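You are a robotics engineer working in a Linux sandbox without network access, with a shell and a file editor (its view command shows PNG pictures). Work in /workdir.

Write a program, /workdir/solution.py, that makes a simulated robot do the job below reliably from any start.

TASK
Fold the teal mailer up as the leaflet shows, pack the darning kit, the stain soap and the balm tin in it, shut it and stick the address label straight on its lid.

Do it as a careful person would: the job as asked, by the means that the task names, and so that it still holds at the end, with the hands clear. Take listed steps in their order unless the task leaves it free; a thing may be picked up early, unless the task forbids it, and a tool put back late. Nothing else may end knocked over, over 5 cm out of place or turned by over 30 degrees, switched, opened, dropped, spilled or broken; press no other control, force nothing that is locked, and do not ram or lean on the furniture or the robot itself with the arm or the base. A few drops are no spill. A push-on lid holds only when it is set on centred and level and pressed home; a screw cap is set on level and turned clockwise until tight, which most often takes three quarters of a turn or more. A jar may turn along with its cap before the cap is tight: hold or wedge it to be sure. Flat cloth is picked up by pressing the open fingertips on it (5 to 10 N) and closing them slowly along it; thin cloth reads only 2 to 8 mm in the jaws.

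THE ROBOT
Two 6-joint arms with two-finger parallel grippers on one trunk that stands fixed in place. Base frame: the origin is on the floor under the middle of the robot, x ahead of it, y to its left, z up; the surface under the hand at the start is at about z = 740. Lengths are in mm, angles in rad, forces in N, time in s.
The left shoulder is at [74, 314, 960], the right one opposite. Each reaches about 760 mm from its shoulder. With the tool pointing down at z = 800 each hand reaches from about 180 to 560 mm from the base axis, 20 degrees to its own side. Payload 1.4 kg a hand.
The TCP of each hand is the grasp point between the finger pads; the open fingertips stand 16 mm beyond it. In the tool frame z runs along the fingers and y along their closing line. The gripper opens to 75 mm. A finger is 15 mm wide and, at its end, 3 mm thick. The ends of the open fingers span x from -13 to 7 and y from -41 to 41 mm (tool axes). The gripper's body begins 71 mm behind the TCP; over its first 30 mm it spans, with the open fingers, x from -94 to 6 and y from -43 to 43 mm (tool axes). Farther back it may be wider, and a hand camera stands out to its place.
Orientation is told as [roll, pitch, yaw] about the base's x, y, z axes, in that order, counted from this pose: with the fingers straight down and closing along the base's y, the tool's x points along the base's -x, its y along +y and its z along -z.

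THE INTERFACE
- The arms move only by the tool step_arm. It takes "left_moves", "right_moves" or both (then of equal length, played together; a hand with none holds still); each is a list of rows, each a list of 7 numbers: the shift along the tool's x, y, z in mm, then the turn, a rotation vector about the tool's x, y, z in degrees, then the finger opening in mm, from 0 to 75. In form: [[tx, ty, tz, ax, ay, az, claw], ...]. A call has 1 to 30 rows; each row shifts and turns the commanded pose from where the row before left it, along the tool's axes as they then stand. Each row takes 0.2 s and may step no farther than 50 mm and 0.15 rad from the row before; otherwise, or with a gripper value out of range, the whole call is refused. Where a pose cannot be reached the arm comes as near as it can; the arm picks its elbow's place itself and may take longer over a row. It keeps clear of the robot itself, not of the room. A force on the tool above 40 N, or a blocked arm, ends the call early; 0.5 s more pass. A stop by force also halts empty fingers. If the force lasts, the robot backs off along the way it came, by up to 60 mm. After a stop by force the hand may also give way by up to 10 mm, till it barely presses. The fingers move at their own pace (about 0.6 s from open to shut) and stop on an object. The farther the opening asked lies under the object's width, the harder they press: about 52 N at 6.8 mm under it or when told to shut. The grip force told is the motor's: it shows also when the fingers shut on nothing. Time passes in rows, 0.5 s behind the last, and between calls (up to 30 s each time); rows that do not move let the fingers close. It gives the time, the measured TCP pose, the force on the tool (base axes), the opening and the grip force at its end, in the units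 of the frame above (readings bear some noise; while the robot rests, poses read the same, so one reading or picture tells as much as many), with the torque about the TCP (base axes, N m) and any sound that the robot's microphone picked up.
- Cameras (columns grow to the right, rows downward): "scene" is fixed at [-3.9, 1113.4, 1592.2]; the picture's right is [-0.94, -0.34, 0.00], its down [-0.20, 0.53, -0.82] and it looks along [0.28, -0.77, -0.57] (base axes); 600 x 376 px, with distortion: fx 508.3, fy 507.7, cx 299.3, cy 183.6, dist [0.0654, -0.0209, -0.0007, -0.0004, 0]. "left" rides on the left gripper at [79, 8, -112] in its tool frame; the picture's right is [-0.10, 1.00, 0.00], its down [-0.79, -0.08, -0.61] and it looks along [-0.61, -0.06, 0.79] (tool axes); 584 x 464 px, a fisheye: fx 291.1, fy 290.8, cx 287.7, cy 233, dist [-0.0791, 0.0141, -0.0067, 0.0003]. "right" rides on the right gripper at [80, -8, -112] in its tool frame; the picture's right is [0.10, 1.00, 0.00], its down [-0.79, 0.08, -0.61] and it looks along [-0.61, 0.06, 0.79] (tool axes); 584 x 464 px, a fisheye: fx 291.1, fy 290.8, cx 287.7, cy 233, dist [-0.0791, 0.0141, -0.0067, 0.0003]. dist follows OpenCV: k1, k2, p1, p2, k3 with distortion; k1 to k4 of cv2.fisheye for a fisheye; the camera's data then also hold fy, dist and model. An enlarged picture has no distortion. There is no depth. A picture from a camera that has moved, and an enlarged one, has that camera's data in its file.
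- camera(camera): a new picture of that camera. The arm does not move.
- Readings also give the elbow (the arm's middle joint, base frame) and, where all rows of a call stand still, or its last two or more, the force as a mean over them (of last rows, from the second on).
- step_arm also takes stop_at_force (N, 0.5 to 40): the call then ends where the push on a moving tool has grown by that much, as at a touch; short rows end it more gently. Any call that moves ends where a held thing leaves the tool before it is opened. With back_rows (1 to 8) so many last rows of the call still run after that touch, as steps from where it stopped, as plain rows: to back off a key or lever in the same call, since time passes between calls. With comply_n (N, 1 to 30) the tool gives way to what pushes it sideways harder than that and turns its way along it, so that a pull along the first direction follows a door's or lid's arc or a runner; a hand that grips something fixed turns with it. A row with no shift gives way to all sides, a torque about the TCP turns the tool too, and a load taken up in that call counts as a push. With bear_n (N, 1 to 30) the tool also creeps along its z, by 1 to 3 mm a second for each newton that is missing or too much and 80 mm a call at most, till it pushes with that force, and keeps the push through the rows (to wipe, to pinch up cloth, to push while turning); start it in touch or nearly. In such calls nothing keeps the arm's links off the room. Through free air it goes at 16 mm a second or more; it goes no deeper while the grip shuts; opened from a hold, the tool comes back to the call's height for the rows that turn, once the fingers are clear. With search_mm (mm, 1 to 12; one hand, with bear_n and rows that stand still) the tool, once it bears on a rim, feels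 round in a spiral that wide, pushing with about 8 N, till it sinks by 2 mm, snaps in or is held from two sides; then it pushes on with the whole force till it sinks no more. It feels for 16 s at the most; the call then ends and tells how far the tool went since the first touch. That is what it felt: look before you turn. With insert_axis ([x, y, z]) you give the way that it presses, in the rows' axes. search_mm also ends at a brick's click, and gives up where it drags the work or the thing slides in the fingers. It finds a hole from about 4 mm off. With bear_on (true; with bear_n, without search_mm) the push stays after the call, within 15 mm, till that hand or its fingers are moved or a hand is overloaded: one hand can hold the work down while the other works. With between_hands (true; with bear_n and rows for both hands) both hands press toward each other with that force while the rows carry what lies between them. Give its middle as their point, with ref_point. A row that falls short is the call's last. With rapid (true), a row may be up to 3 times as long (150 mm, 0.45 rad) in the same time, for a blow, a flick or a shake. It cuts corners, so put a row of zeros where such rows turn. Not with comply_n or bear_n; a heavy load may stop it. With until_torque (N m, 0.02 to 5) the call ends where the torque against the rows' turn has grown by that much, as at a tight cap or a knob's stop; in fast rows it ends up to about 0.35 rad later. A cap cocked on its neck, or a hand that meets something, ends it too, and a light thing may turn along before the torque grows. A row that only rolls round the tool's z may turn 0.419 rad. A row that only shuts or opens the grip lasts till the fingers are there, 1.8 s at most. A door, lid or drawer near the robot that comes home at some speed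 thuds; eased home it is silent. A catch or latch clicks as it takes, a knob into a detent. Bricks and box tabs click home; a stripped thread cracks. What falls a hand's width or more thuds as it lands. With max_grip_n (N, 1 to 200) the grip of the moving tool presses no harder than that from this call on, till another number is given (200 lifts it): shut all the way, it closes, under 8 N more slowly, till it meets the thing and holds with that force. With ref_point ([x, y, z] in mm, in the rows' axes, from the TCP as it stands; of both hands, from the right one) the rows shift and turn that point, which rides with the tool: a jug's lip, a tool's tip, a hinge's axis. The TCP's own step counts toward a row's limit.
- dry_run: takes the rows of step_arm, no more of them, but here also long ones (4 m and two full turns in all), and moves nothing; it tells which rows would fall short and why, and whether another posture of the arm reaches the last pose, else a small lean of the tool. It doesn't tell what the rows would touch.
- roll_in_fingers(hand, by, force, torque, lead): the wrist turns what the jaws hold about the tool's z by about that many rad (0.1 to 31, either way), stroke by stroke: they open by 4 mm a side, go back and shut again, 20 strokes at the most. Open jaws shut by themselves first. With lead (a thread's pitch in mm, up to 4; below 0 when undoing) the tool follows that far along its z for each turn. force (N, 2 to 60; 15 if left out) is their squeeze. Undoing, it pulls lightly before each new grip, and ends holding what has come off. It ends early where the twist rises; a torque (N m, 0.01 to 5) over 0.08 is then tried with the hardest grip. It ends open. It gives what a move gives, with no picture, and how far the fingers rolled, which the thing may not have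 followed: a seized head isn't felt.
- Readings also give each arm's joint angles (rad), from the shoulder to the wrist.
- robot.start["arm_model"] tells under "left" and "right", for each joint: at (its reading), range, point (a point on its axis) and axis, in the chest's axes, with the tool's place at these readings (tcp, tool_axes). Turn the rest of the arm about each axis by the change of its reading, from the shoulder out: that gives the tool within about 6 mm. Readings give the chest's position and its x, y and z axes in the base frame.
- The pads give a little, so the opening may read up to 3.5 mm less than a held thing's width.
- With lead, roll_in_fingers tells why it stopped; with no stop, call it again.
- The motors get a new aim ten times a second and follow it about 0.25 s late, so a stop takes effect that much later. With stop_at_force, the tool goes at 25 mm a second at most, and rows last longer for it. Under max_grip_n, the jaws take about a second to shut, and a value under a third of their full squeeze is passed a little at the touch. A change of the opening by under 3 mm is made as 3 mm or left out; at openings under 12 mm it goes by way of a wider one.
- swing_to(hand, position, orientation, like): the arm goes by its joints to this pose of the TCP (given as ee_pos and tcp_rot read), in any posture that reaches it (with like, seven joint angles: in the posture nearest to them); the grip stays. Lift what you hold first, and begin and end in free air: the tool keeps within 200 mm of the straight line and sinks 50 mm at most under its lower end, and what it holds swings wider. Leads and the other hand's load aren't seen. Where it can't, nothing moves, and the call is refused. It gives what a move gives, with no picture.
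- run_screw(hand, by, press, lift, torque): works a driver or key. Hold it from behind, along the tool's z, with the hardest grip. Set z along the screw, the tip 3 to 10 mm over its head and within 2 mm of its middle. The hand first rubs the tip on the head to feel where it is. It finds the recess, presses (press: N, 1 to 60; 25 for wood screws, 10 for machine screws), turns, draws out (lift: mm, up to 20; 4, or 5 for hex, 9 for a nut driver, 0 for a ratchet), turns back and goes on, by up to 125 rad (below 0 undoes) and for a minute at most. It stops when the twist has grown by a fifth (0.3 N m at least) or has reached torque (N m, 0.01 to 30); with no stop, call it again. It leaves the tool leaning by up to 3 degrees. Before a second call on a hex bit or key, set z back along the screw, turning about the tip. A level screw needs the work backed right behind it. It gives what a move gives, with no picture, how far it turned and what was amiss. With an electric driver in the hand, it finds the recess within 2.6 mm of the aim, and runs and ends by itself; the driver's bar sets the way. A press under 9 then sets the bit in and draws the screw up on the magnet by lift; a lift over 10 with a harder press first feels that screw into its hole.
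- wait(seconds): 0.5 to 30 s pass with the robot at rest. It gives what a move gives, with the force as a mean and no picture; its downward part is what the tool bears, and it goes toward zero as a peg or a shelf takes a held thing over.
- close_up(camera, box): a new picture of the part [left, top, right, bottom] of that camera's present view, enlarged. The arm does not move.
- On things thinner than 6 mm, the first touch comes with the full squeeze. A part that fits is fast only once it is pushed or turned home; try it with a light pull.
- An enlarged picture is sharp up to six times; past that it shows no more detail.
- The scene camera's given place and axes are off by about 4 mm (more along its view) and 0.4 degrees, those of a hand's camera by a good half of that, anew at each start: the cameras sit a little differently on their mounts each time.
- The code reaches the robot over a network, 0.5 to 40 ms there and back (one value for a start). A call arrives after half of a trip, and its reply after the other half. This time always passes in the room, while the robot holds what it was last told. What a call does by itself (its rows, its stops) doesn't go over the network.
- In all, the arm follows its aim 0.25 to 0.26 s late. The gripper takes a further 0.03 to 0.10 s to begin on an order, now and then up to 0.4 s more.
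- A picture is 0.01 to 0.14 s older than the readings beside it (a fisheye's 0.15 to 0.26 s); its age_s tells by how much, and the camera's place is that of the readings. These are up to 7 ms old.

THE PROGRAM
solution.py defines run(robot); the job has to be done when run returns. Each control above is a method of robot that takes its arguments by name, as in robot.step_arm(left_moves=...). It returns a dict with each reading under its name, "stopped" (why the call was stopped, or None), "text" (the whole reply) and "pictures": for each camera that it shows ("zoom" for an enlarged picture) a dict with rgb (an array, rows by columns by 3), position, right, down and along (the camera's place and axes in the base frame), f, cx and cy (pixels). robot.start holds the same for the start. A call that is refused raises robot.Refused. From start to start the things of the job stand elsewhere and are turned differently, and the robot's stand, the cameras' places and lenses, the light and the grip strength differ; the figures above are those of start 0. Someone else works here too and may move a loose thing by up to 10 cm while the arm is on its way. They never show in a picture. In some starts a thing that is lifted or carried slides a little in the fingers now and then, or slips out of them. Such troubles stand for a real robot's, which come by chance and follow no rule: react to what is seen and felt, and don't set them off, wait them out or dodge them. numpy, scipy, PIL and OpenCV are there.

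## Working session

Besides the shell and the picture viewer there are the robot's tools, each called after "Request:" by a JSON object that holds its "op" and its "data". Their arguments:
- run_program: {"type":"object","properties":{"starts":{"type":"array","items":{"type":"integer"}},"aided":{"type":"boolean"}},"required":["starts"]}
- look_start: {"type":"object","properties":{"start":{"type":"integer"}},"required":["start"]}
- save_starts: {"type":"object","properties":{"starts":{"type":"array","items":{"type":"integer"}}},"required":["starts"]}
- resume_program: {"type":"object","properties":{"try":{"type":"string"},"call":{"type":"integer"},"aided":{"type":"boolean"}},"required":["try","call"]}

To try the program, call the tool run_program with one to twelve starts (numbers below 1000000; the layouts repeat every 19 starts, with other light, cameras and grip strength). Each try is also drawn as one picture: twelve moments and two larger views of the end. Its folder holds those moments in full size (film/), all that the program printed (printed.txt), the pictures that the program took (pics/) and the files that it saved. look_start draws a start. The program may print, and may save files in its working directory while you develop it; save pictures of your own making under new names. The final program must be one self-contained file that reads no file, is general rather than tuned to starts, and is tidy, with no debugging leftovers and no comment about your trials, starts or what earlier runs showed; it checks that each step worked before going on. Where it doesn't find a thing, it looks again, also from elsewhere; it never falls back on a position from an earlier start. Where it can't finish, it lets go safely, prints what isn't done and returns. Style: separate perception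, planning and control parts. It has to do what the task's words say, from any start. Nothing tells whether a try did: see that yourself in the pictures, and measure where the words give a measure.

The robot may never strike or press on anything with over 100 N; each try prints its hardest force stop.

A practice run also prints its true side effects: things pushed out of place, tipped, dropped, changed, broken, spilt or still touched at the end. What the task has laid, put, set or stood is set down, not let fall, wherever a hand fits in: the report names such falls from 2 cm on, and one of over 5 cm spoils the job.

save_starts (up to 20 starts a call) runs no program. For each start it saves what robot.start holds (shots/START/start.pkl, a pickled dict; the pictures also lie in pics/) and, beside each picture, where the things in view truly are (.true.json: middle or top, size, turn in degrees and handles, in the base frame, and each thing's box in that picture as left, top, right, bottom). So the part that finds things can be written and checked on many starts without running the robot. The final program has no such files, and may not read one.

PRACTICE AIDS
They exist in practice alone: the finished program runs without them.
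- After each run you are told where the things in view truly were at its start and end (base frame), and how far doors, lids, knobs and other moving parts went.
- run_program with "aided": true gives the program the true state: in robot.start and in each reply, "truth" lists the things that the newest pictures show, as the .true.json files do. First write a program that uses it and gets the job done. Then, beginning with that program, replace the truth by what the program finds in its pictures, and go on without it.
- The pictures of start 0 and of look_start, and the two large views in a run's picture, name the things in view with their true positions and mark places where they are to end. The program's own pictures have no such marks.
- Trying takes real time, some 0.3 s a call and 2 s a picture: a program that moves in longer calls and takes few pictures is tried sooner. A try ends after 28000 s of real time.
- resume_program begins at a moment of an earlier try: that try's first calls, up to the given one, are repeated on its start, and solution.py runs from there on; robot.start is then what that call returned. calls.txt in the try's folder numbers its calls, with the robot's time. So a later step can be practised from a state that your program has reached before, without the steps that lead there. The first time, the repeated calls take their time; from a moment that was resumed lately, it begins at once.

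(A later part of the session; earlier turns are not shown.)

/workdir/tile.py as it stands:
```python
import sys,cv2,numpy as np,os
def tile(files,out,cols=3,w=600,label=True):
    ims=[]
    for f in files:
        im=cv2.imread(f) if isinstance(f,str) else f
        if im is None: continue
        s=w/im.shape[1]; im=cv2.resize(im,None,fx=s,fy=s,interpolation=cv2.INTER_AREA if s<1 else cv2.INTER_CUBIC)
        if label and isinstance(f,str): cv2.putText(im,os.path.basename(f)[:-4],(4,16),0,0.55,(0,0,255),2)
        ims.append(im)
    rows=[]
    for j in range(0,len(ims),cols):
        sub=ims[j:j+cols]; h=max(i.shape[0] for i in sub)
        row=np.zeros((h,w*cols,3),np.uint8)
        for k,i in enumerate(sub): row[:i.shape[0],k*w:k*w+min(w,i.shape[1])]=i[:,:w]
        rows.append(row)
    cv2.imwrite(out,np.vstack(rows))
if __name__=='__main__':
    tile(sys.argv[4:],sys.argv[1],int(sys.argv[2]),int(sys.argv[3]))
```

```bash
cd /workdir && cat solution.py && cat exp/st.py && cat last.sh
```

```text
import sys; sys.path.insert(0,'/workdir/exp')
from st import *
def run(robot):
    x=X(robot)
    if FAKE: s_wing(x); s_press(x)
    s_back(x); s_front(x); s_front2(x)
from x1 import *
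def mark(x,name): print('== %s t=%.1f'%(name,x.reply['time_s']),tstr(x.truth))
def look(x,P=(0,0,40),r=260):
    """scene close-up round a point of the mailer"""
    from camera import View
    st=pickle.load(open('/workdir/shots/%d/start.pkl'%x.n,'rb')); v=View(st['pictures']['scene'])
    c=apply(x.M(),P); u=v.project(c); s=r*v.f[0]/np.linalg.norm(c-v.pose[:3,3])
    x.pic('scene',[max(u[0]-s,0),max(u[1]-s*.8,0),min(u[0]+s,v.width),min(u[1]+s*.8,v.height)])
def slot(M,phi,opening=35,h=0):
    L=M@hinge((64,0,1.5),EY,-phi)
    b=np.interp(phi,[0,30,90,130],[-12,-12,28,33]); e=np.interp(phi,[0,70,100,130],[32,10,0,-15])
    R=rot(EZ,-b)@rot(EX,e-90)@tool_axes((0,0,-1),(-1,0,0))@rot(EZ,-max(phi-100,0)*.9)
    return Way(L@pose((np.interp(phi,[10,60],[197,194]),np.interp(phi,[10,20],[115,76]),-1.5-np.interp(phi,[10,20],[32,14])*np.tan(np.radians(max(e,0)))+h),R)@pose((0,-opening/2,-16)),opening)
def press(x,h,M,p,R,force=16):
    x.go(h,[Way(tip(M,(*p,45),R),0)]); x.go(h,[tip(M,(*p,12),R),tip(M,(*p,2),R),Way(push=(0,0,-force))],speed=70,rest=1)
def unpress(x,h,d=(0,0,50)):
    x.go(h,[Way(push=(0,0,0)),shifted(x[h].aim,d)])
def scoop2(x,M,say,depth=16,t0=12,lift=19,rdepth=14):
    """left wing, right hand blocks the right wing"""
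    E=M@pose((197,150,0)); R0=tool_axes((0,0,-1),(-1,0,0)); P=(-6,37.5,16)
    def w(Y,z,t,tw=0,yaw=10): return at(E,'left',(6,Y,z),rot(EZ,-yaw)@rot(EX,-t)@rot(EY,-tw)@R0,P)
    def b(Y,z): return tip(M,(203,-150-Y,z),rot(EX,5)@rot(EY,-22)@R0,(7,3,16))
    x.move(left=Way(w(18,35,t0),75),right=Way(b(18,35),0),rest=1); x.move(left=w(13,8,t0),right=b(13,8))
    x.move(left=w(13,-5,t0),right=b(13,-5),speed=50)
    x.move(left=w(-depth,-3,t0),right=b(-rdepth,-3),speed=50); say('in')
    x.go('left',w(-depth,lift,t0),speed=50); say('lift')
    x.go('left',w(-depth,lift,t0,32),speed=50); say('twist')
    x.go('left',w(-depth,lift,56,32),speed=50); say('tilt')
    x.go('left',w(-32,lift-7,58,10,-12),speed=50); say('slide')
    x.go('right',[b(13,5),b(13,40)])

def s_wing(x,G=pose((350,10,740),rot(EZ,12))):
    drag(x,G); x.pic('scene',[290,170,400,260]); M=x.M()
    scoop2(x,M,lambda t:None); mark(x,'scooped')
def s_press(x):
    x.pic('scene',[200,150,400,330]); M=x.M()
    press(x,'right',M,(-12,-60),tool_axes((.8,.4,-1),(0,-1,0)),18); mark(x,'wing')

def lidgrip(M,B,phi,opening=0,out=0,b=33):
    L=M@hinge((64,0,1.5),EY,-B)@hinge((132.5,0,1.5),EY,B-phi)
    return Way(L@pose((194,76,0),rot(EZ,-b)@rot(EX,-90)@tool_axes((0,0,-1),(-1,0,0)))@pose((0,0,-16-out)),opening)
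G0=pose((420,10,740),rot(EZ,27))
def s_back(x,G=pose((435,15,740),rot(EZ,-8))):
    M=x.M()
    x.go('left',[slot(M,p) for p in (10,20,35,50,65,80,95)]+[lidgrip(M,95,102,30),lidgrip(M,102,110,0)],rest=3); x.say('grip','left',M); x.clear('grip',M,back=102,lid=8)
    unpress(x,'right',(-20,-60,25)); x.go('right',shifted(x['right'].aim,(0,-130,40)))
    x.goal=G; x.go('left',[lidgrip(G,112,120),lidgrip(G,126,135),lidgrip(G,141,150),Way(push=(0,0,-3))],speed=60,turn=20,rest=2); x.say('over','left',G)
    x.clear('over',G,back=140,lid=9); look(x,(0,0,60)); x.take(x.robot.wait(seconds=30)); x.say('held','left',G)
    x.go('left',[Way(push=(0,0,0)),lidgrip(G,120,125),lidgrip(G,100,102)],rest=2); x.say('up','left',G); mark(x,'back done')
def s_front(x,G=G0):
    x.goal=G
    x.go('left',[lidgrip(G,98,100),lidgrip(G,78,78)]+[lidgrip(G@hinge((64,0,0),EY,t),70,70) for t in (12,24)],rest=2,speed=80,turn=20); x.say('tipped','left',G)
    RF=tool_axes((.55,.3,-1),(0,-1,0)); YF=-50
    x.go('right',[Way(tip(G,(-170,YF-40,50),RF),0),tip(G,(-165,YF,12),RF),tip(G,(-114,YF,3),RF)],rest=1); x.say('under','right',G)
    x.clear('under',G@hinge((64,0,0),EY,15),back=65)
    x.go('left',[lidgrip(G,70,70),lidgrip(G,70,70,50),lidgrip(G,70,70,50,out=80)],rest=1); look(x,(0,0,60)); mark(x,'leans')
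def s_front2(x,G=G0):
    RF=tool_axes((.55,.3,-1),(0,-1,0)); YF=-50; M=x.M()
    RP=tool_axes((-.05,-.7,-1),(-.5,1,0))
    x.go('left',[tip(M,(-10,130,130),RP)])
    press(x,'left',M,(5,55),RP,18); x.say('press','left',M); x.clear('press',M,back=74,front=30); M=x.M()
    def w(a,r=50,off=4): return tip(M,apply(hinge((-64,0,1.5),EY,a),(-64-r,YF,-off)),RF)
    for A in ((30,50,70),(90,110),(130,145)):
        x.go('right',[w(a) for a in A],speed=70,rest=2); x.say('front','right',M); x.clear('f%d'%A[-1],M,back=74,front=min(A[-1],140))
    x.go('right',Way(push=M[:3,:3]@vec(4,0,-5)),rest=2); x.say('front','right',M); look(x,(0,0,60))
    x.take(x.robot.wait(seconds=30))
    x.go('right',[Way(push=(0,0,0))]+[w(a) for a in (120,95,70)]+[w(60,60,15),tip(M,(-130,-110,120),RF)],speed=100,rest=2); mark(x,'front done'); look(x,(0,0,60))
#!/bin/bash
# last.sh [cols width] : log (with call numbers at == marks) and tiled pictures of the newest run
cd /workdir; d=$(ls -dt runs/*/ | head -1); echo $d
python3 - $d <<'P'
import sys,re
d=sys.argv[1]; C={}
for l in open(d+'calls.txt'):
    w=l.split()
    try: C[float(w[1])]=w[0]
    except Exception: pass
for l in open(d+'log.txt'):
    m=re.search(r' t=([\d.]+)',l)
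    if m and l.startswith('=='): l=l.replace(m.group(0),m.group(0)+' call '+str(C.get(float(m.group(1)))))
    print(l.rstrip()[:230])
P
rm -f v/b.png; python3 tile.py v/b.png ${1:-3} ${2:-500} $(ls $d/pics/*.png | grep -v /000_)
```

```bash
cd /workdir && cat exp/x1.py && cat src/mailer.py && cat src/arms.py
```

```text
import sys,pickle,numpy as np
sys.path.insert(0,'/workdir/src')
from arms import *
np.set_printoptions(precision=1,suppress=True,linewidth=200)
SHORT={'front wall':'F','back wall':'B','lid':'L','left outer wall':'lo','left wall top':'lt','left inner wall':'li','right outer wall':'ro','right wall top':'rt','right inner wall':'ri','left front ear':'lfe','right front ear':'rfe','left back ear':'lbe','right back ear':'rbe','left lid wing':'lw','right lid wing':'rw'}
def tstr(tr):
    s=''
    for t in tr or []:
        if t['name']=='teal mailer': s+='%s %g t%g '%(t['centre'],t['yaw']+90,t['tilt'])
    return s+' '.join(sorted('%s=%g'%(SHORT.get(t['name'][12:],t['name'][12:]),t['now']) for t in tr or [] if 'now' in t and abs(t['now'])>0.25))
class X(Mover):
    def __init__(s,robot,n=9):
        st=dict(pickle.load(open(f'/workdir/shots/{n}/start.pkl','rb')))
        super().__init__(robot,st); s.truth=None; s.n=n
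        C=pickle.load(open('/workdir/exp/calib.pkl','rb'))
        for h in HANDS: s[h].calibration=C[n][h]; s[h].aim=s[h].pose
        s.take(robot.start); s.log=[]
        k=s.key()
        if robot.start['time_s']>0:
            want=np.array(os.path.basename(k).split('_'),float)
            near=[f for f in os.listdir('/tmp/states') if (np.abs(np.array(f.split('_'),float)-want)<=(.25,1,1)).all()]
            k=max(('/tmp/states/'+f for f in near),key=os.path.getmtime)
            for h,v in pickle.load(open(k,'rb')).items(): s[h].command,s[h].command_q,s[h].opening,s[h].push,s[h].aim=v
    def key(s):
        r=s.reply; return '/tmp/states/%.1f_%.0f_%.0f'%(r['time_s'],sum(r['left_ee_pos']),sum(r['right_ee_pos']))
    def play(s,*a,**k):
        ok=super().play(*a,**k)
        for h,r in a[0].items(): s.log.append(dict(h=h,rows=[q for q,_ in r],rest=a[1],ok=ok,q=s[h].q,F=s.reply[h+'_wrist_force'],m=s.reply[h+'_moment']))
        pickle.dump(s.log,open('moves.pkl','wb'))
        if FAKE:
            import clear,inspect
            seen={}
            for i in range(0,len(next(iter(a[0].values())))):
                for o in clear.report(s,q={h:s[h].joints_for(r[i][1].T,r[i][0])[0] for h,r in a[0].items()}):
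                    k,d=o.rsplit(' ',1); seen[k]=min(seen.get(k,99),float(d))
            if seen: builtins.print([(f.function,f.lineno) for f in inspect.stack() if f.function.startswith('s_')][:1],seen)
            return ok
        os.makedirs('/tmp/states',exist_ok=True)
        pickle.dump({h:(s[h].command,s[h].command_q,s[h].opening,s[h].push,s[h].aim) for h in HANDS},open(s.key(),'wb')); return ok
    def take(s,r):
        super().take(r); s.truth=r.get('truth',s.truth)
    def clear(s,tag,M,**folds):
        if FAKE:
            import clear; builtins.print(tag,clear.report(s,M,{k.replace('_',' '):v for k,v in folds.items()}))
    def M(s):
        t=[t for t in s.truth if t['name']=='teal mailer'][0]
        return pose((*t['centre'][:2],740),rot(EZ,t['yaw']+90))
    def pic(s,cam='scene',box=None):
        r=s.robot.close_up(camera=cam,box=[int(b) for b in box]) if box is not None else s.robot.camera(camera=cam)
        s.truth=r.get('truth',s.truth); return list(r['pictures'].values())[0]
    def say(s,tag,h=None,M=np.eye(4)):
        x=''
        if h: x='tip %s err %s F %s w%.1f'%(apply(inv(M)@s[h].pose,(0,0,TIP)),M[:3,:3].T@(s[h].pose[:3,3]-s[h].aim[:3,3]),M[:3,:3].T@s[h].force,s[h].width)
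        print(tag,x,'|',tstr(s.truth))
def tip(M,p,R,point=(0,0,TIP)):
    return M@pose(p,R)@pose(-np.array(point,float))
import builtins
_f=open('log.txt','w')
def print(*a): builtins.print(*a,file=_f,flush=True)
import arms; arms.print=print
import os; FAKE=os.getcwd()=='/tmp/fake'
if FAKE: X.M=lambda s: s.goal
def ang(x,n):
    r=[t['now'] for t in x.truth if 'now' in t and SHORT.get(t['name'][12:],t['name'][12:])==n]
    return r[0] if r else np.nan
def sind(a): return np.sin(np.radians(a))
def cosd(a): return np.cos(np.radians(a))

def drag(x,G):
    if FAKE: x.goal=pose((436,37,740),rot(EZ,-14))
    M=x.M()
    RR=tool_axes((0.3,.2,-1),(-1,0,0)); RL=tool_axes((0.3,-.2,-1),(-1,0,0))
    def both(M,z,X=84,Y=170,**k): x.move(right=Way(tip(M,(X,-Y,z),RR),0),left=Way(tip(M,(X,Y,z),RL),0),**k)
    both(M,90);both(M,15,rest=1);both(M,-3,rest=1,speed=40);both(M,-3,70,163,speed=40)
    both(G,-3,62,162,speed=60,turn=15,rest=2); x.say('drag','left',G)
    both(G,50,90,170); x.goal=G
def side(h): return 1 if h=='left' else -1
def mir(h,R,p=None):
    S=np.diag([1.,side(h),1]); return S@R@S
def at(M,h,p,R,point=(0,0,TIP)):
    s=vec(1,side(h),1); return M@pose(s*p,mir(h,R))@pose(-s*point)
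def scoop(x,h,E,say=lambda t:None,depth=22,t0=12,inside=32,end_yaw=0):
    """E: frame at the edge, y outward (mirrored for the right hand)"""
    R0=tool_axes((0,0,-1),(-1,0,0)); P=(-6,37.5,16)
    def w(Y,z,t,tw=0,yaw=10): return at(E,h,(6,Y,z),rot(EZ,-yaw)@rot(EX,-t)@rot(EY,-tw)@R0,P)
    x.go(h,Way(w(18,35,t0),75),rest=1); x.go(h,w(13,8,t0)); x.go(h,w(13,-5,t0),speed=50)
    x.go(h,w(-depth,-3,t0),speed=50); say('in')
    x.go(h,w(-depth,19,t0),speed=50); say('lift')
    x.go(h,w(-depth,19,t0,32),speed=50); say('twist')
    x.go(h,w(-depth,19,56,32),speed=50); say('tilt')
    x.go(h,w(-inside,12,58,10,end_yaw),speed=50); say('slide')
def cz(x,n):
    r=[t['centre'][2]-741.5 for t in x.truth if SHORT.get(t['name'][12:],t['name'][12:])==n]
    return r[0] if r else np.nan
import numpy as np
from geom import *

TABLE = 740.0
CARD = 3.0
SIDE = {'left': 1, 'right': -1}


def both_halves(half):
    return half + [(x, -y) for x, y in half[::-1]]


def cut_pattern():
    """The blank's panels: name -> (parent, point on the crease, its axis, outline), in the flat blank's frame."""
    ear = [(65.5, 100), (66, 155), (70, 159), (113, 159), (127, 133), (129, 100)]
    panels = {
        'base': (None, (0, 0), EY, both_halves([(-64, 103), (64, 103)])),
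        'front': ('base', (-64, 0), EY, both_halves([(-121, 0), (-124, 7), (-131, 10), (-131, 100), (-64, 100)])),
        'back': ('base', (64, 0), -EY, both_halves([(64, 100), (132.5, 100)])),
        'lid': ('back', (132.5, 0), -EY, both_halves([(132.5, 92), (255, 92)])),
        'tuck': ('lid', (255, 0), -EY, both_halves([(255, 87), (296, 87), (310, 81), (316, 67)])),
    }
    for side, s in SIDE.items():
        for name, parent, y, outline in (
                ('front ear', 'front', 100, [(-x, y) for x, y in ear]),
                ('back ear', 'back', 100, ear),
                ('wing', 'lid', 92, [(134, 92), (138, 107), (150, 123), (170, 139.5), (186, 149.5), (227, 150), (248, 92)]),
                ('outer', 'base', 103, [(-64, 103), (-64, 171), (64, 171), (64, 103)]),
                ('top', side + ' outer', 171, [(-62, 171), (-62, 178), (62, 178), (62, 171)]),
                ('inner', side + ' top', 178, [(-60, 178), (-58, 242.6), (58, 242.6), (60, 178)])):
            panels[f'{side} {name}'] = (parent, (0, s * y), s * EX, [(x, s * y) for x, y in outline])
    return {name: (parent, vec(*point, CARD / 2), axis, np.array([(*p, CARD / 2) for p in outline], float))
            for name, (parent, point, axis, outline) in panels.items()}


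PANELS = cut_pattern()


def panel_pose(name, folds):
    """Where the folds (degrees, by panel) take a panel of the flat blank."""
    parent, point, axis, _ = PANELS[name]
    if parent is None:
        return np.eye(4)
    return panel_pose(parent, folds) @ hinge(point, axis, folds.get(name, 0.0))
import numpy as np
from geom import *

HANDS = ('left', 'right')
TIP = 16.0


class Trouble(Exception):
    """A step did not work out."""


class Arm:
    """One arm: its readings, its commanded pose, and the calibration between read and true poses.

    The calibration holds six joint offsets (degrees), the shift and turn of the arm's foot and
    the shift and turn of the camera on its mount (mm, degrees).
    """
    SAG = np.radians([0, 0.08, 0.12, 0.3, 0, 0])
    STIFFNESS = vec(80, 80, 80, 10, 10, 10)

    def __init__(self, name, start):
        self.name = name
        self.chain = Chain(start['arm_model'][name], np.array(start['chest position']))
        self.calibration = np.zeros(18)
        self.update(start)
        self.command, self.command_q = self.read, self.q
        self.opening = self.width
        self.push = np.zeros(3)
        self.aim = self.pose

    def update(self, reply):
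        n = self.name
        self.read = pose(reply[n + '_ee_pos'], from_rpy(reply[n + '_tcp_rot']))
        self.q = self.chain.ik(self.read, np.array(reply[n + '_joint angles'])[Chain.USED], 4)[0]
        self.width = reply[n + '_gripper_width']
        self.force = np.array(reply.get(n + '_mean force', reply[n + '_wrist_force']), float)

    def sag(self, q):
        T, P, A = self.chain.frames(q)
        weights = [(12, (P[1] + P[2]) / 2), (10, (P[2] + P[3]) / 2), (4.5, (P[3] + P[4]) / 2),
                   (4, P[5]), (7, apply(T, (-40, 0, -100)))]
        torque = np.zeros(6)
        for j in (1, 2, 3):
            for w, c in weights[j - 1:]:
                torque[j] += w * (A[j][1] * (c - P[j])[0] - A[j][0] * (c - P[j])[1]) / 1000
        return self.SAG * torque

    def foot(self, c):
        p = self.chain.point[0]
        R = exp_rot(np.radians(c[9:12]))
        return pose(p - R @ p + c[6:9], R)

    def true_at(self, q, calibration=None, sag=None):
        c = self.calibration if calibration is None else calibration
        return self.foot(c) @ self.chain.fk(q + np.radians(c[:6]) + (self.sag(q) if sag is None else sag))

    def joints_for(self, T, seed):
        """Motor angles that put the tool truly at T, and what is left of the error."""
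        c = self.calibration
        offset = np.radians(c[:6])
        q, error = self.chain.ik(inv(self.foot(c)) @ T, seed + offset)
        return q - offset - self.sag(q), error

    @property
    def pose(self):
        return self.true_at(self.q)

    def lead(self, q, push):
        """How far the motors' aim has to lead for the fingertips to exert a force."""
        T, J = self.chain.jacobian(q)
        return J.T @ np.r_[push, np.cross(TIP * T[:3, 2], push)] / 1000 / self.STIFFNESS

    def set_command(self, T):
        self.command, self.command_q = T, self.chain.ik(T, self.q)[0]
        self.push, self.aim = np.zeros(3), self.true_at(self.command_q)


class Way:
    """A waypoint: the tool's true pose, and optionally the opening and the force it exerts."""

    def __init__(self, T=None, opening=None, push=None):
        self.T, self.opening, self.push = T, opening, push

    def after(self, last):
        return Way(last.T if self.T is None else self.T, last.opening if self.opening is None else self.opening,
                   last.push if self.push is None else np.array(self.push, float))


class Mover:
    """Moves the hands along true poses in the base frame."""

    def __init__(self, robot, start):
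        self.robot = robot
        self.arms = {h: Arm(h, start) for h in HANDS}
        self.reply = start

    def __getitem__(self, hand):
        return self.arms[hand]

    def take(self, reply):
        self.reply = reply
        for arm in self.arms.values():
            arm.update(reply)

    def steps(self, paths, speed, turn):
        """Rows of (motor angles, waypoint) through the waypoints, of which each hand has equally many."""
        rows = {h: [] for h in paths}
        at = {h: Way(self[h].aim, self[h].opening, self[h].push) for h in paths}
        q = {h: self[h].command_q for h in paths}
        for k in range(len(next(iter(paths.values())))):
            to = {h: (p[k] if isinstance(p[k], Way) else Way(p[k])).after(at[h]) for h, p in paths.items()}
            seconds = max(max(gap(at[h].T, to[h].T) / vec(speed, turn)) for h in paths)
            seconds = max([seconds] + [np.linalg.norm(to[h].push - at[h].push) / 20 for h in paths]
                          + [abs(to[h].opening - at[h].opening) / 70 for h in paths])
            n = max(1, int(np.ceil(seconds * 5 - 0.01)))
            for h in paths:
                a, b = at[h], to[h]
                for s in np.arange(1, n + 1) / n:
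                    way = Way(blend(a.T, b.T, s), a.opening + s * (b.opening - a.opening), a.push + s * (b.push - a.push))
                    q[h], error = self[h].joints_for(way.T, q[h])
                    if error > 1 or self[h].chain.margin(q[h]) < 0:
                        raise Trouble(f'the {h} hand cannot reach {np.round(way.T[:3, 3])} {np.round(q[h], 2)}')
                    rows[h].append((q[h] + self[h].lead(q[h], way.push), way))
            at = to
        return rows

    def play(self, rows, rest=0, **options):
        """Sends the rows; tells whether all of them ran."""
        rows = {h: r + r[-1:] * rest for h, r in rows.items()}
        for k in range(0, len(next(iter(rows.values()))), 30):
            part = {h: r[k:k + 30] for h, r in rows.items()}
            poses = {h: [self[h].command] + [self[h].chain.fk(q) for q, _ in r] for h, r in part.items()}
            moves = {}
            for h, P in poses.items():
                steps = [inv(A) @ B for A, B in zip(P, P[1:])]
                moves[h + '_moves'] = [[*np.round(D[:3, 3], 4).tolist(),
                                        *np.round(np.degrees(rotvec(D[:3, :3])), 4).tolist(),
                                        round(float(way.opening), 1)] for D, (_, way) in zip(steps, part[h])]
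            self.take(self.robot.step_arm(**moves, **options))
            if self.reply['stopped'] or 'out of reach' in self.reply['text']:
                print('   STOP', self.reply['stopped'], [l for l in self.reply['text'].split('\n') if 'out of reach' in l])
                for h, P in poses.items():
                    self[h].set_command(nearest_on_path(P, self[h].read))
                return False
            for h, r in part.items():
                arm, (q, way) = self[h], r[-1]
                arm.command, arm.command_q = poses[h][-1], q
                arm.aim, arm.opening, arm.push = way.T, way.opening, way.push
        return True

    def move(self, speed=150, turn=36, rest=0, left=None, right=None, **options):
        """Straight lines through true poses, at speed (mm/s) and turn (degrees/s) at the most."""
        paths = {h: p if isinstance(p, list) else [p] for h, p in (('left', left), ('right', right)) if p is not None}
        return self.play(self.steps(paths, speed, turn), rest, **options)

    def go(self, hand, path, **options):
        return self.move(**{hand: path}, **options)

    def swing(self, rest=0, **targets):
        """Joint-space move to motor angles."""
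        n = 1
        for h, q in targets.items():
            q0 = self[h].command_q
            P = [self[h].chain.fk(q0 + (q - q0) * s) for s in np.linspace(0, 1, 11)]
            d, a = np.array([gap(A, B) for A, B in zip(P, P[1:])]).max(0) * 10
            n = max(n, int(max(d / 42, a / 7.8)) + 1)
        rows = {h: [self[h].command_q + (q - self[h].command_q) * (i + 1) / n for i in range(n)]
                for h, q in targets.items()}
        return self.play({h: [(q, Way(self[h].true_at(q), self[h].opening, np.zeros(3))) for q in qs]
                          for h, qs in rows.items()}, rest)


def nearest_on_path(poses, T):
    best = None
    for A, B in zip(poses, poses[1:]):
        for s in np.linspace(0, 1, 9):
            P = blend(A, B, s)
            d, a = gap(P, T)
            if best is None or d * d + a * a < best[0]:
                best = d * d + a * a, P
    return best[1]
```

Request:
{"op": "resume_program", "data": {"try": "025_start9", "call": 19, "aided": true}}

```text
start 9: the program crashed; ended at 94 s after 14 calls; force stops 0; side effects: care parcel left dust is still touched; care parcel left back ear is still touched; picture: runs/029_start9/film.png
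truly, at the start (base frame, mm): teal mailer middle [436.0, 37.0, 741.0], turned -104.0 degrees; darning kit middle [434.0, 381.0, 748.0], turned -53.0 degrees; teal mailer inside top [440.0, 36.0, 743.0], turned -104.0 degrees; stain soap middle [655.0, 276.0, 748.0], turned -172.0 degrees; balm tin middle [629.0, 367.0, 748.0], turned 85.0 degrees; address label middle [432.0, -355.0, 815.0], turned -90.0 degrees; teal mailer left front ear middle [373.0, 185.0, 741.0], turned to -0.0 degrees (shut 90.0, open 0.0); label feeder middle [470.0, -354.0, 777.0], turned -90.0 degrees; teal mailer left wall top middle [478.0, 207.0, 741.0], turned to 0.0 degrees (shut 90.0, open 0.0); teal mailer left inner wall middle [486.0, 243.0, 741.0], turned to 0.0 degrees (shut 90.0, open 0.0); teal mailer left outer wall middle [469.0, 171.0, 741.0], turned to 0.0 degrees (shut 90.0, open 0.0); teal mailer front wall middle [341.0, 60.0, 741.0], turned to 0.0 degrees (shut 90.0, open 0.0); teal mailer right inner wall middle [385.0, -168.0, 741.0], turned to 0.0 degrees (shut 90.0, open 0.0); teal mailer left back ear middle [560.0, 139.0, 741.0], turned to 0.0 degrees (shut 90.0, open 0.0); teal mailer right wall top middle [394.0, -133.0, 741.0], turned to 0.0 degrees (shut 90.0, open 0.0); teal mailer right front ear middle [311.0, -65.0, 741.0], turned to -0.0 degrees (shut 90.0, open 0.0)
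truly, at the end (base frame, mm): teal mailer middle [552.0, -54.0, 742.0], turned -22.0 degrees; darning kit middle [434.0, 381.0, 748.0], turned -53.0 degrees; teal mailer inside top [553.0, -50.0, 744.0], turned -22.0 degrees; stain soap middle [655.0, 276.0, 748.0], turned -172.0 degrees; balm tin middle [629.0, 367.0, 748.0], turned 85.0 degrees; address label middle [432.0, -355.0, 815.0], turned -90.0 degrees; teal mailer left back ear middle [448.0, 32.0, 765.0], turned to -10.6 degrees (shut 90.0, open 0.0); teal mailer left lid wing middle [460.0, 29.0, 838.0], turned to -22.6 degrees (shut 90.0, open 0.0); teal mailer left front ear middle [396.0, -96.0, 742.0], turned to 0.5 degrees (shut 90.0, open 0.0); teal mailer left outer wall middle [424.0, -3.0, 741.0], turned to 0.5 degrees (shut 90.0, open 0.0); teal mailer left wall top middle [390.0, 11.0, 742.0], turned to 0.2 degrees (shut 90.0, open 0.0); teal mailer left inner wall middle [355.0, 25.0, 742.0], turned to -0.0 degrees (shut 90.0, open 0.0); teal mailer back wall middle [565.0, -20.0, 763.0], turned to 142.4 degrees (shut 90.0, open 0.0); teal mailer lid middle [564.0, -22.0, 842.0], turned to -74.7 degrees (shut 90.0, open 0.0); teal mailer front wall middle [516.0, -145.0, 742.0], turned to 0.0 degrees (shut 90.0, open 0.0); teal mailer tuck flap middle [576.0, 11.0, 928.0], turned to -0.0 degrees (shut 90.0, open 0.0)
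truly, parts that move: teal mailer left front ear turns from 90 (shut) to 0 (open) degrees: -0 at the start, -0 to 1.4 on the way, 0.5 at the end; teal mailer left wall top turns from 90 (shut) to 0 (open) degrees: 0 at the start, 0 to 0.2 on the way, 0.2 at the end; teal mailer left inner wall turns from 90 (shut) to 0 (open) degrees: 0 at the start, 0 to 0 on the way, -0 at the end; teal mailer left outer wall turns from 90 (shut) to 0 (open) degrees: 0 at the start, -0.1 to 1.5 on the way, 0.5 at the end; teal mailer front wall turns from 90 (shut) to 0 (open) degrees: 0 at the start, 0 to 1 on the way, 0 at the end; teal mailer right inner wall turns from 90 (shut) to 0 (open) degrees: 0 at the start, 0 to 0.6 on the way, 0.6 at the end; teal mailer left back ear turns from 90 (shut) to 0 (open) degrees: 0 at the start, -10.6 to 0.1 on the way, -10.6 at the end; teal mailer right wall top turns from 90 (shut) to 0 (open) degrees: 0 at the start, 0 to 0.8 on the way, 0.6 at the end
Traceback (most recent call last):
  File "solution.py", line 6, in run
    s_back(x); s_front(x); s_front2(x)
                           ~~~~~~~~^^^
  File "/workdir/exp/st.py", line 64, in s_front2
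    x.go('right',[w(a) for a in A],speed=70,rest=2); x.say('front','right',M); x.clear('f%d'%A[-1],M,back=74,front=min(A[-1],140))
    ~~~~^^^^^^^^^^^^^^^^^^^^^^^^^^^^^^^^^^^^^^^^^^^
  File "/workdir/src/arms.py", line 157, in go
    return self.move(**{hand: path}, **options)
           ~~~~~~~~~^^^^^^^^^^^^^^^^^^^^^^^^^^^
  File "/workdir/src/arms.py", line 154, in move
    return self.play(self.steps(paths, speed, turn), rest, **options)
                     ~~~~~~~~~~^^^^^^^^^^^^^^^^^^^^
  File "/workdir/src/arms.py", line 122, in steps
    raise Trouble(f'the {h} hand cannot reach {np.round(way.T[:3, 3])} {np.round(q[h], 2)}')
arms.Trouble: the right hand cannot reach [ 447. -138.  766.] [ 0.3  0.6  2.1  0.2  1.1 -2.1]
```

```bash
cd /workdir && ./last.sh 3 500
```

```text
runs/029_start9/
grip tip [ 35.4  80.  128.3] err [5.  4.  1.5] F [2.1 2.9 1.7] w2.5 | [351.0, -2.0, 741.0] 10 t0 B=101 L=9.6 lw=5.6 rbe=1.3 ro=0.5 rt=0.8
over tip [-40.2  76.2  79.5] err [1.5 0.2 2.8] F [0.9 0.3 4.5] w2.3 | [432.0, 5.0, 742.0] -10 t0 B=137.6 F=1 L=13.1 lbe=-3.3 lfe=1.2 lw=1.7 ri=0.6
held tip [-41.3  76.5  78.1] err [0.4 0.5 1.4] F [0.5 0.2 3.1] w2.3 | [432.0, 5.0, 741.0] -10 t0 B=139.4 F=1 L=11.1 lbe=-7 lfe=1.2 lw=1.6 ri=0.6
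up tip [ 40.8  75.2 130.6] err [-0.  -0.8  1.3] F [-3.3 -1.3  0.7] w2.3 | [434.0, 5.0, 742.0] -10 t0 B=100.5 L=2.4 lbe=-1.2 lo=0.6 lw=1.9 rfe=1.1 ri=0.6 rt=0.8
== back done t=76.3 call 26 [434.0, 5.0, 742.0] -10 t0 B=100.5 L=2.4 lbe=-1.2 lo=0.6 lw=1.9 rfe=1.1 ri=0.6 rt=0.8
tipped tip [155.5  74.9  99.4] err [-0.5 -1.1  5.6] F [-4.8  0.5  1.2] w2.3 | [434.0, 0.0, 764.0] 28 t18 B=64.7 L=-0.4 lo=1.5 lw=1.2 rfe=1.1
under tip [-112.7  -50.5    3.4] err [ 1.2 -0.5  0.4] F [-1.2 -0.3  1.5] w0.0 | [434.0, 0.0, 763.0] 28 t18 B=64.7 F=1 L=-0.4 lfe=1.4 lo=1.2 lw=1 rfe=1.1
== leans t=88.1 call 30 [432.0, 0.0, 752.0] 29 t9 F=1 L=0.9 lfe=1.3 lw=5.7 rfe=1.1 rt=0.6
press tip [12.9 27.9 34.2] err [  7.8 -25.6  31. ] F [-2.8  5.5 26.3] w1.4 | [552.0, -54.0, 742.0] 68 t1 B=142.4 L=-74.7 lbe=-10.6 lfe=0.5 lo=0.5 lw=-22.6
```

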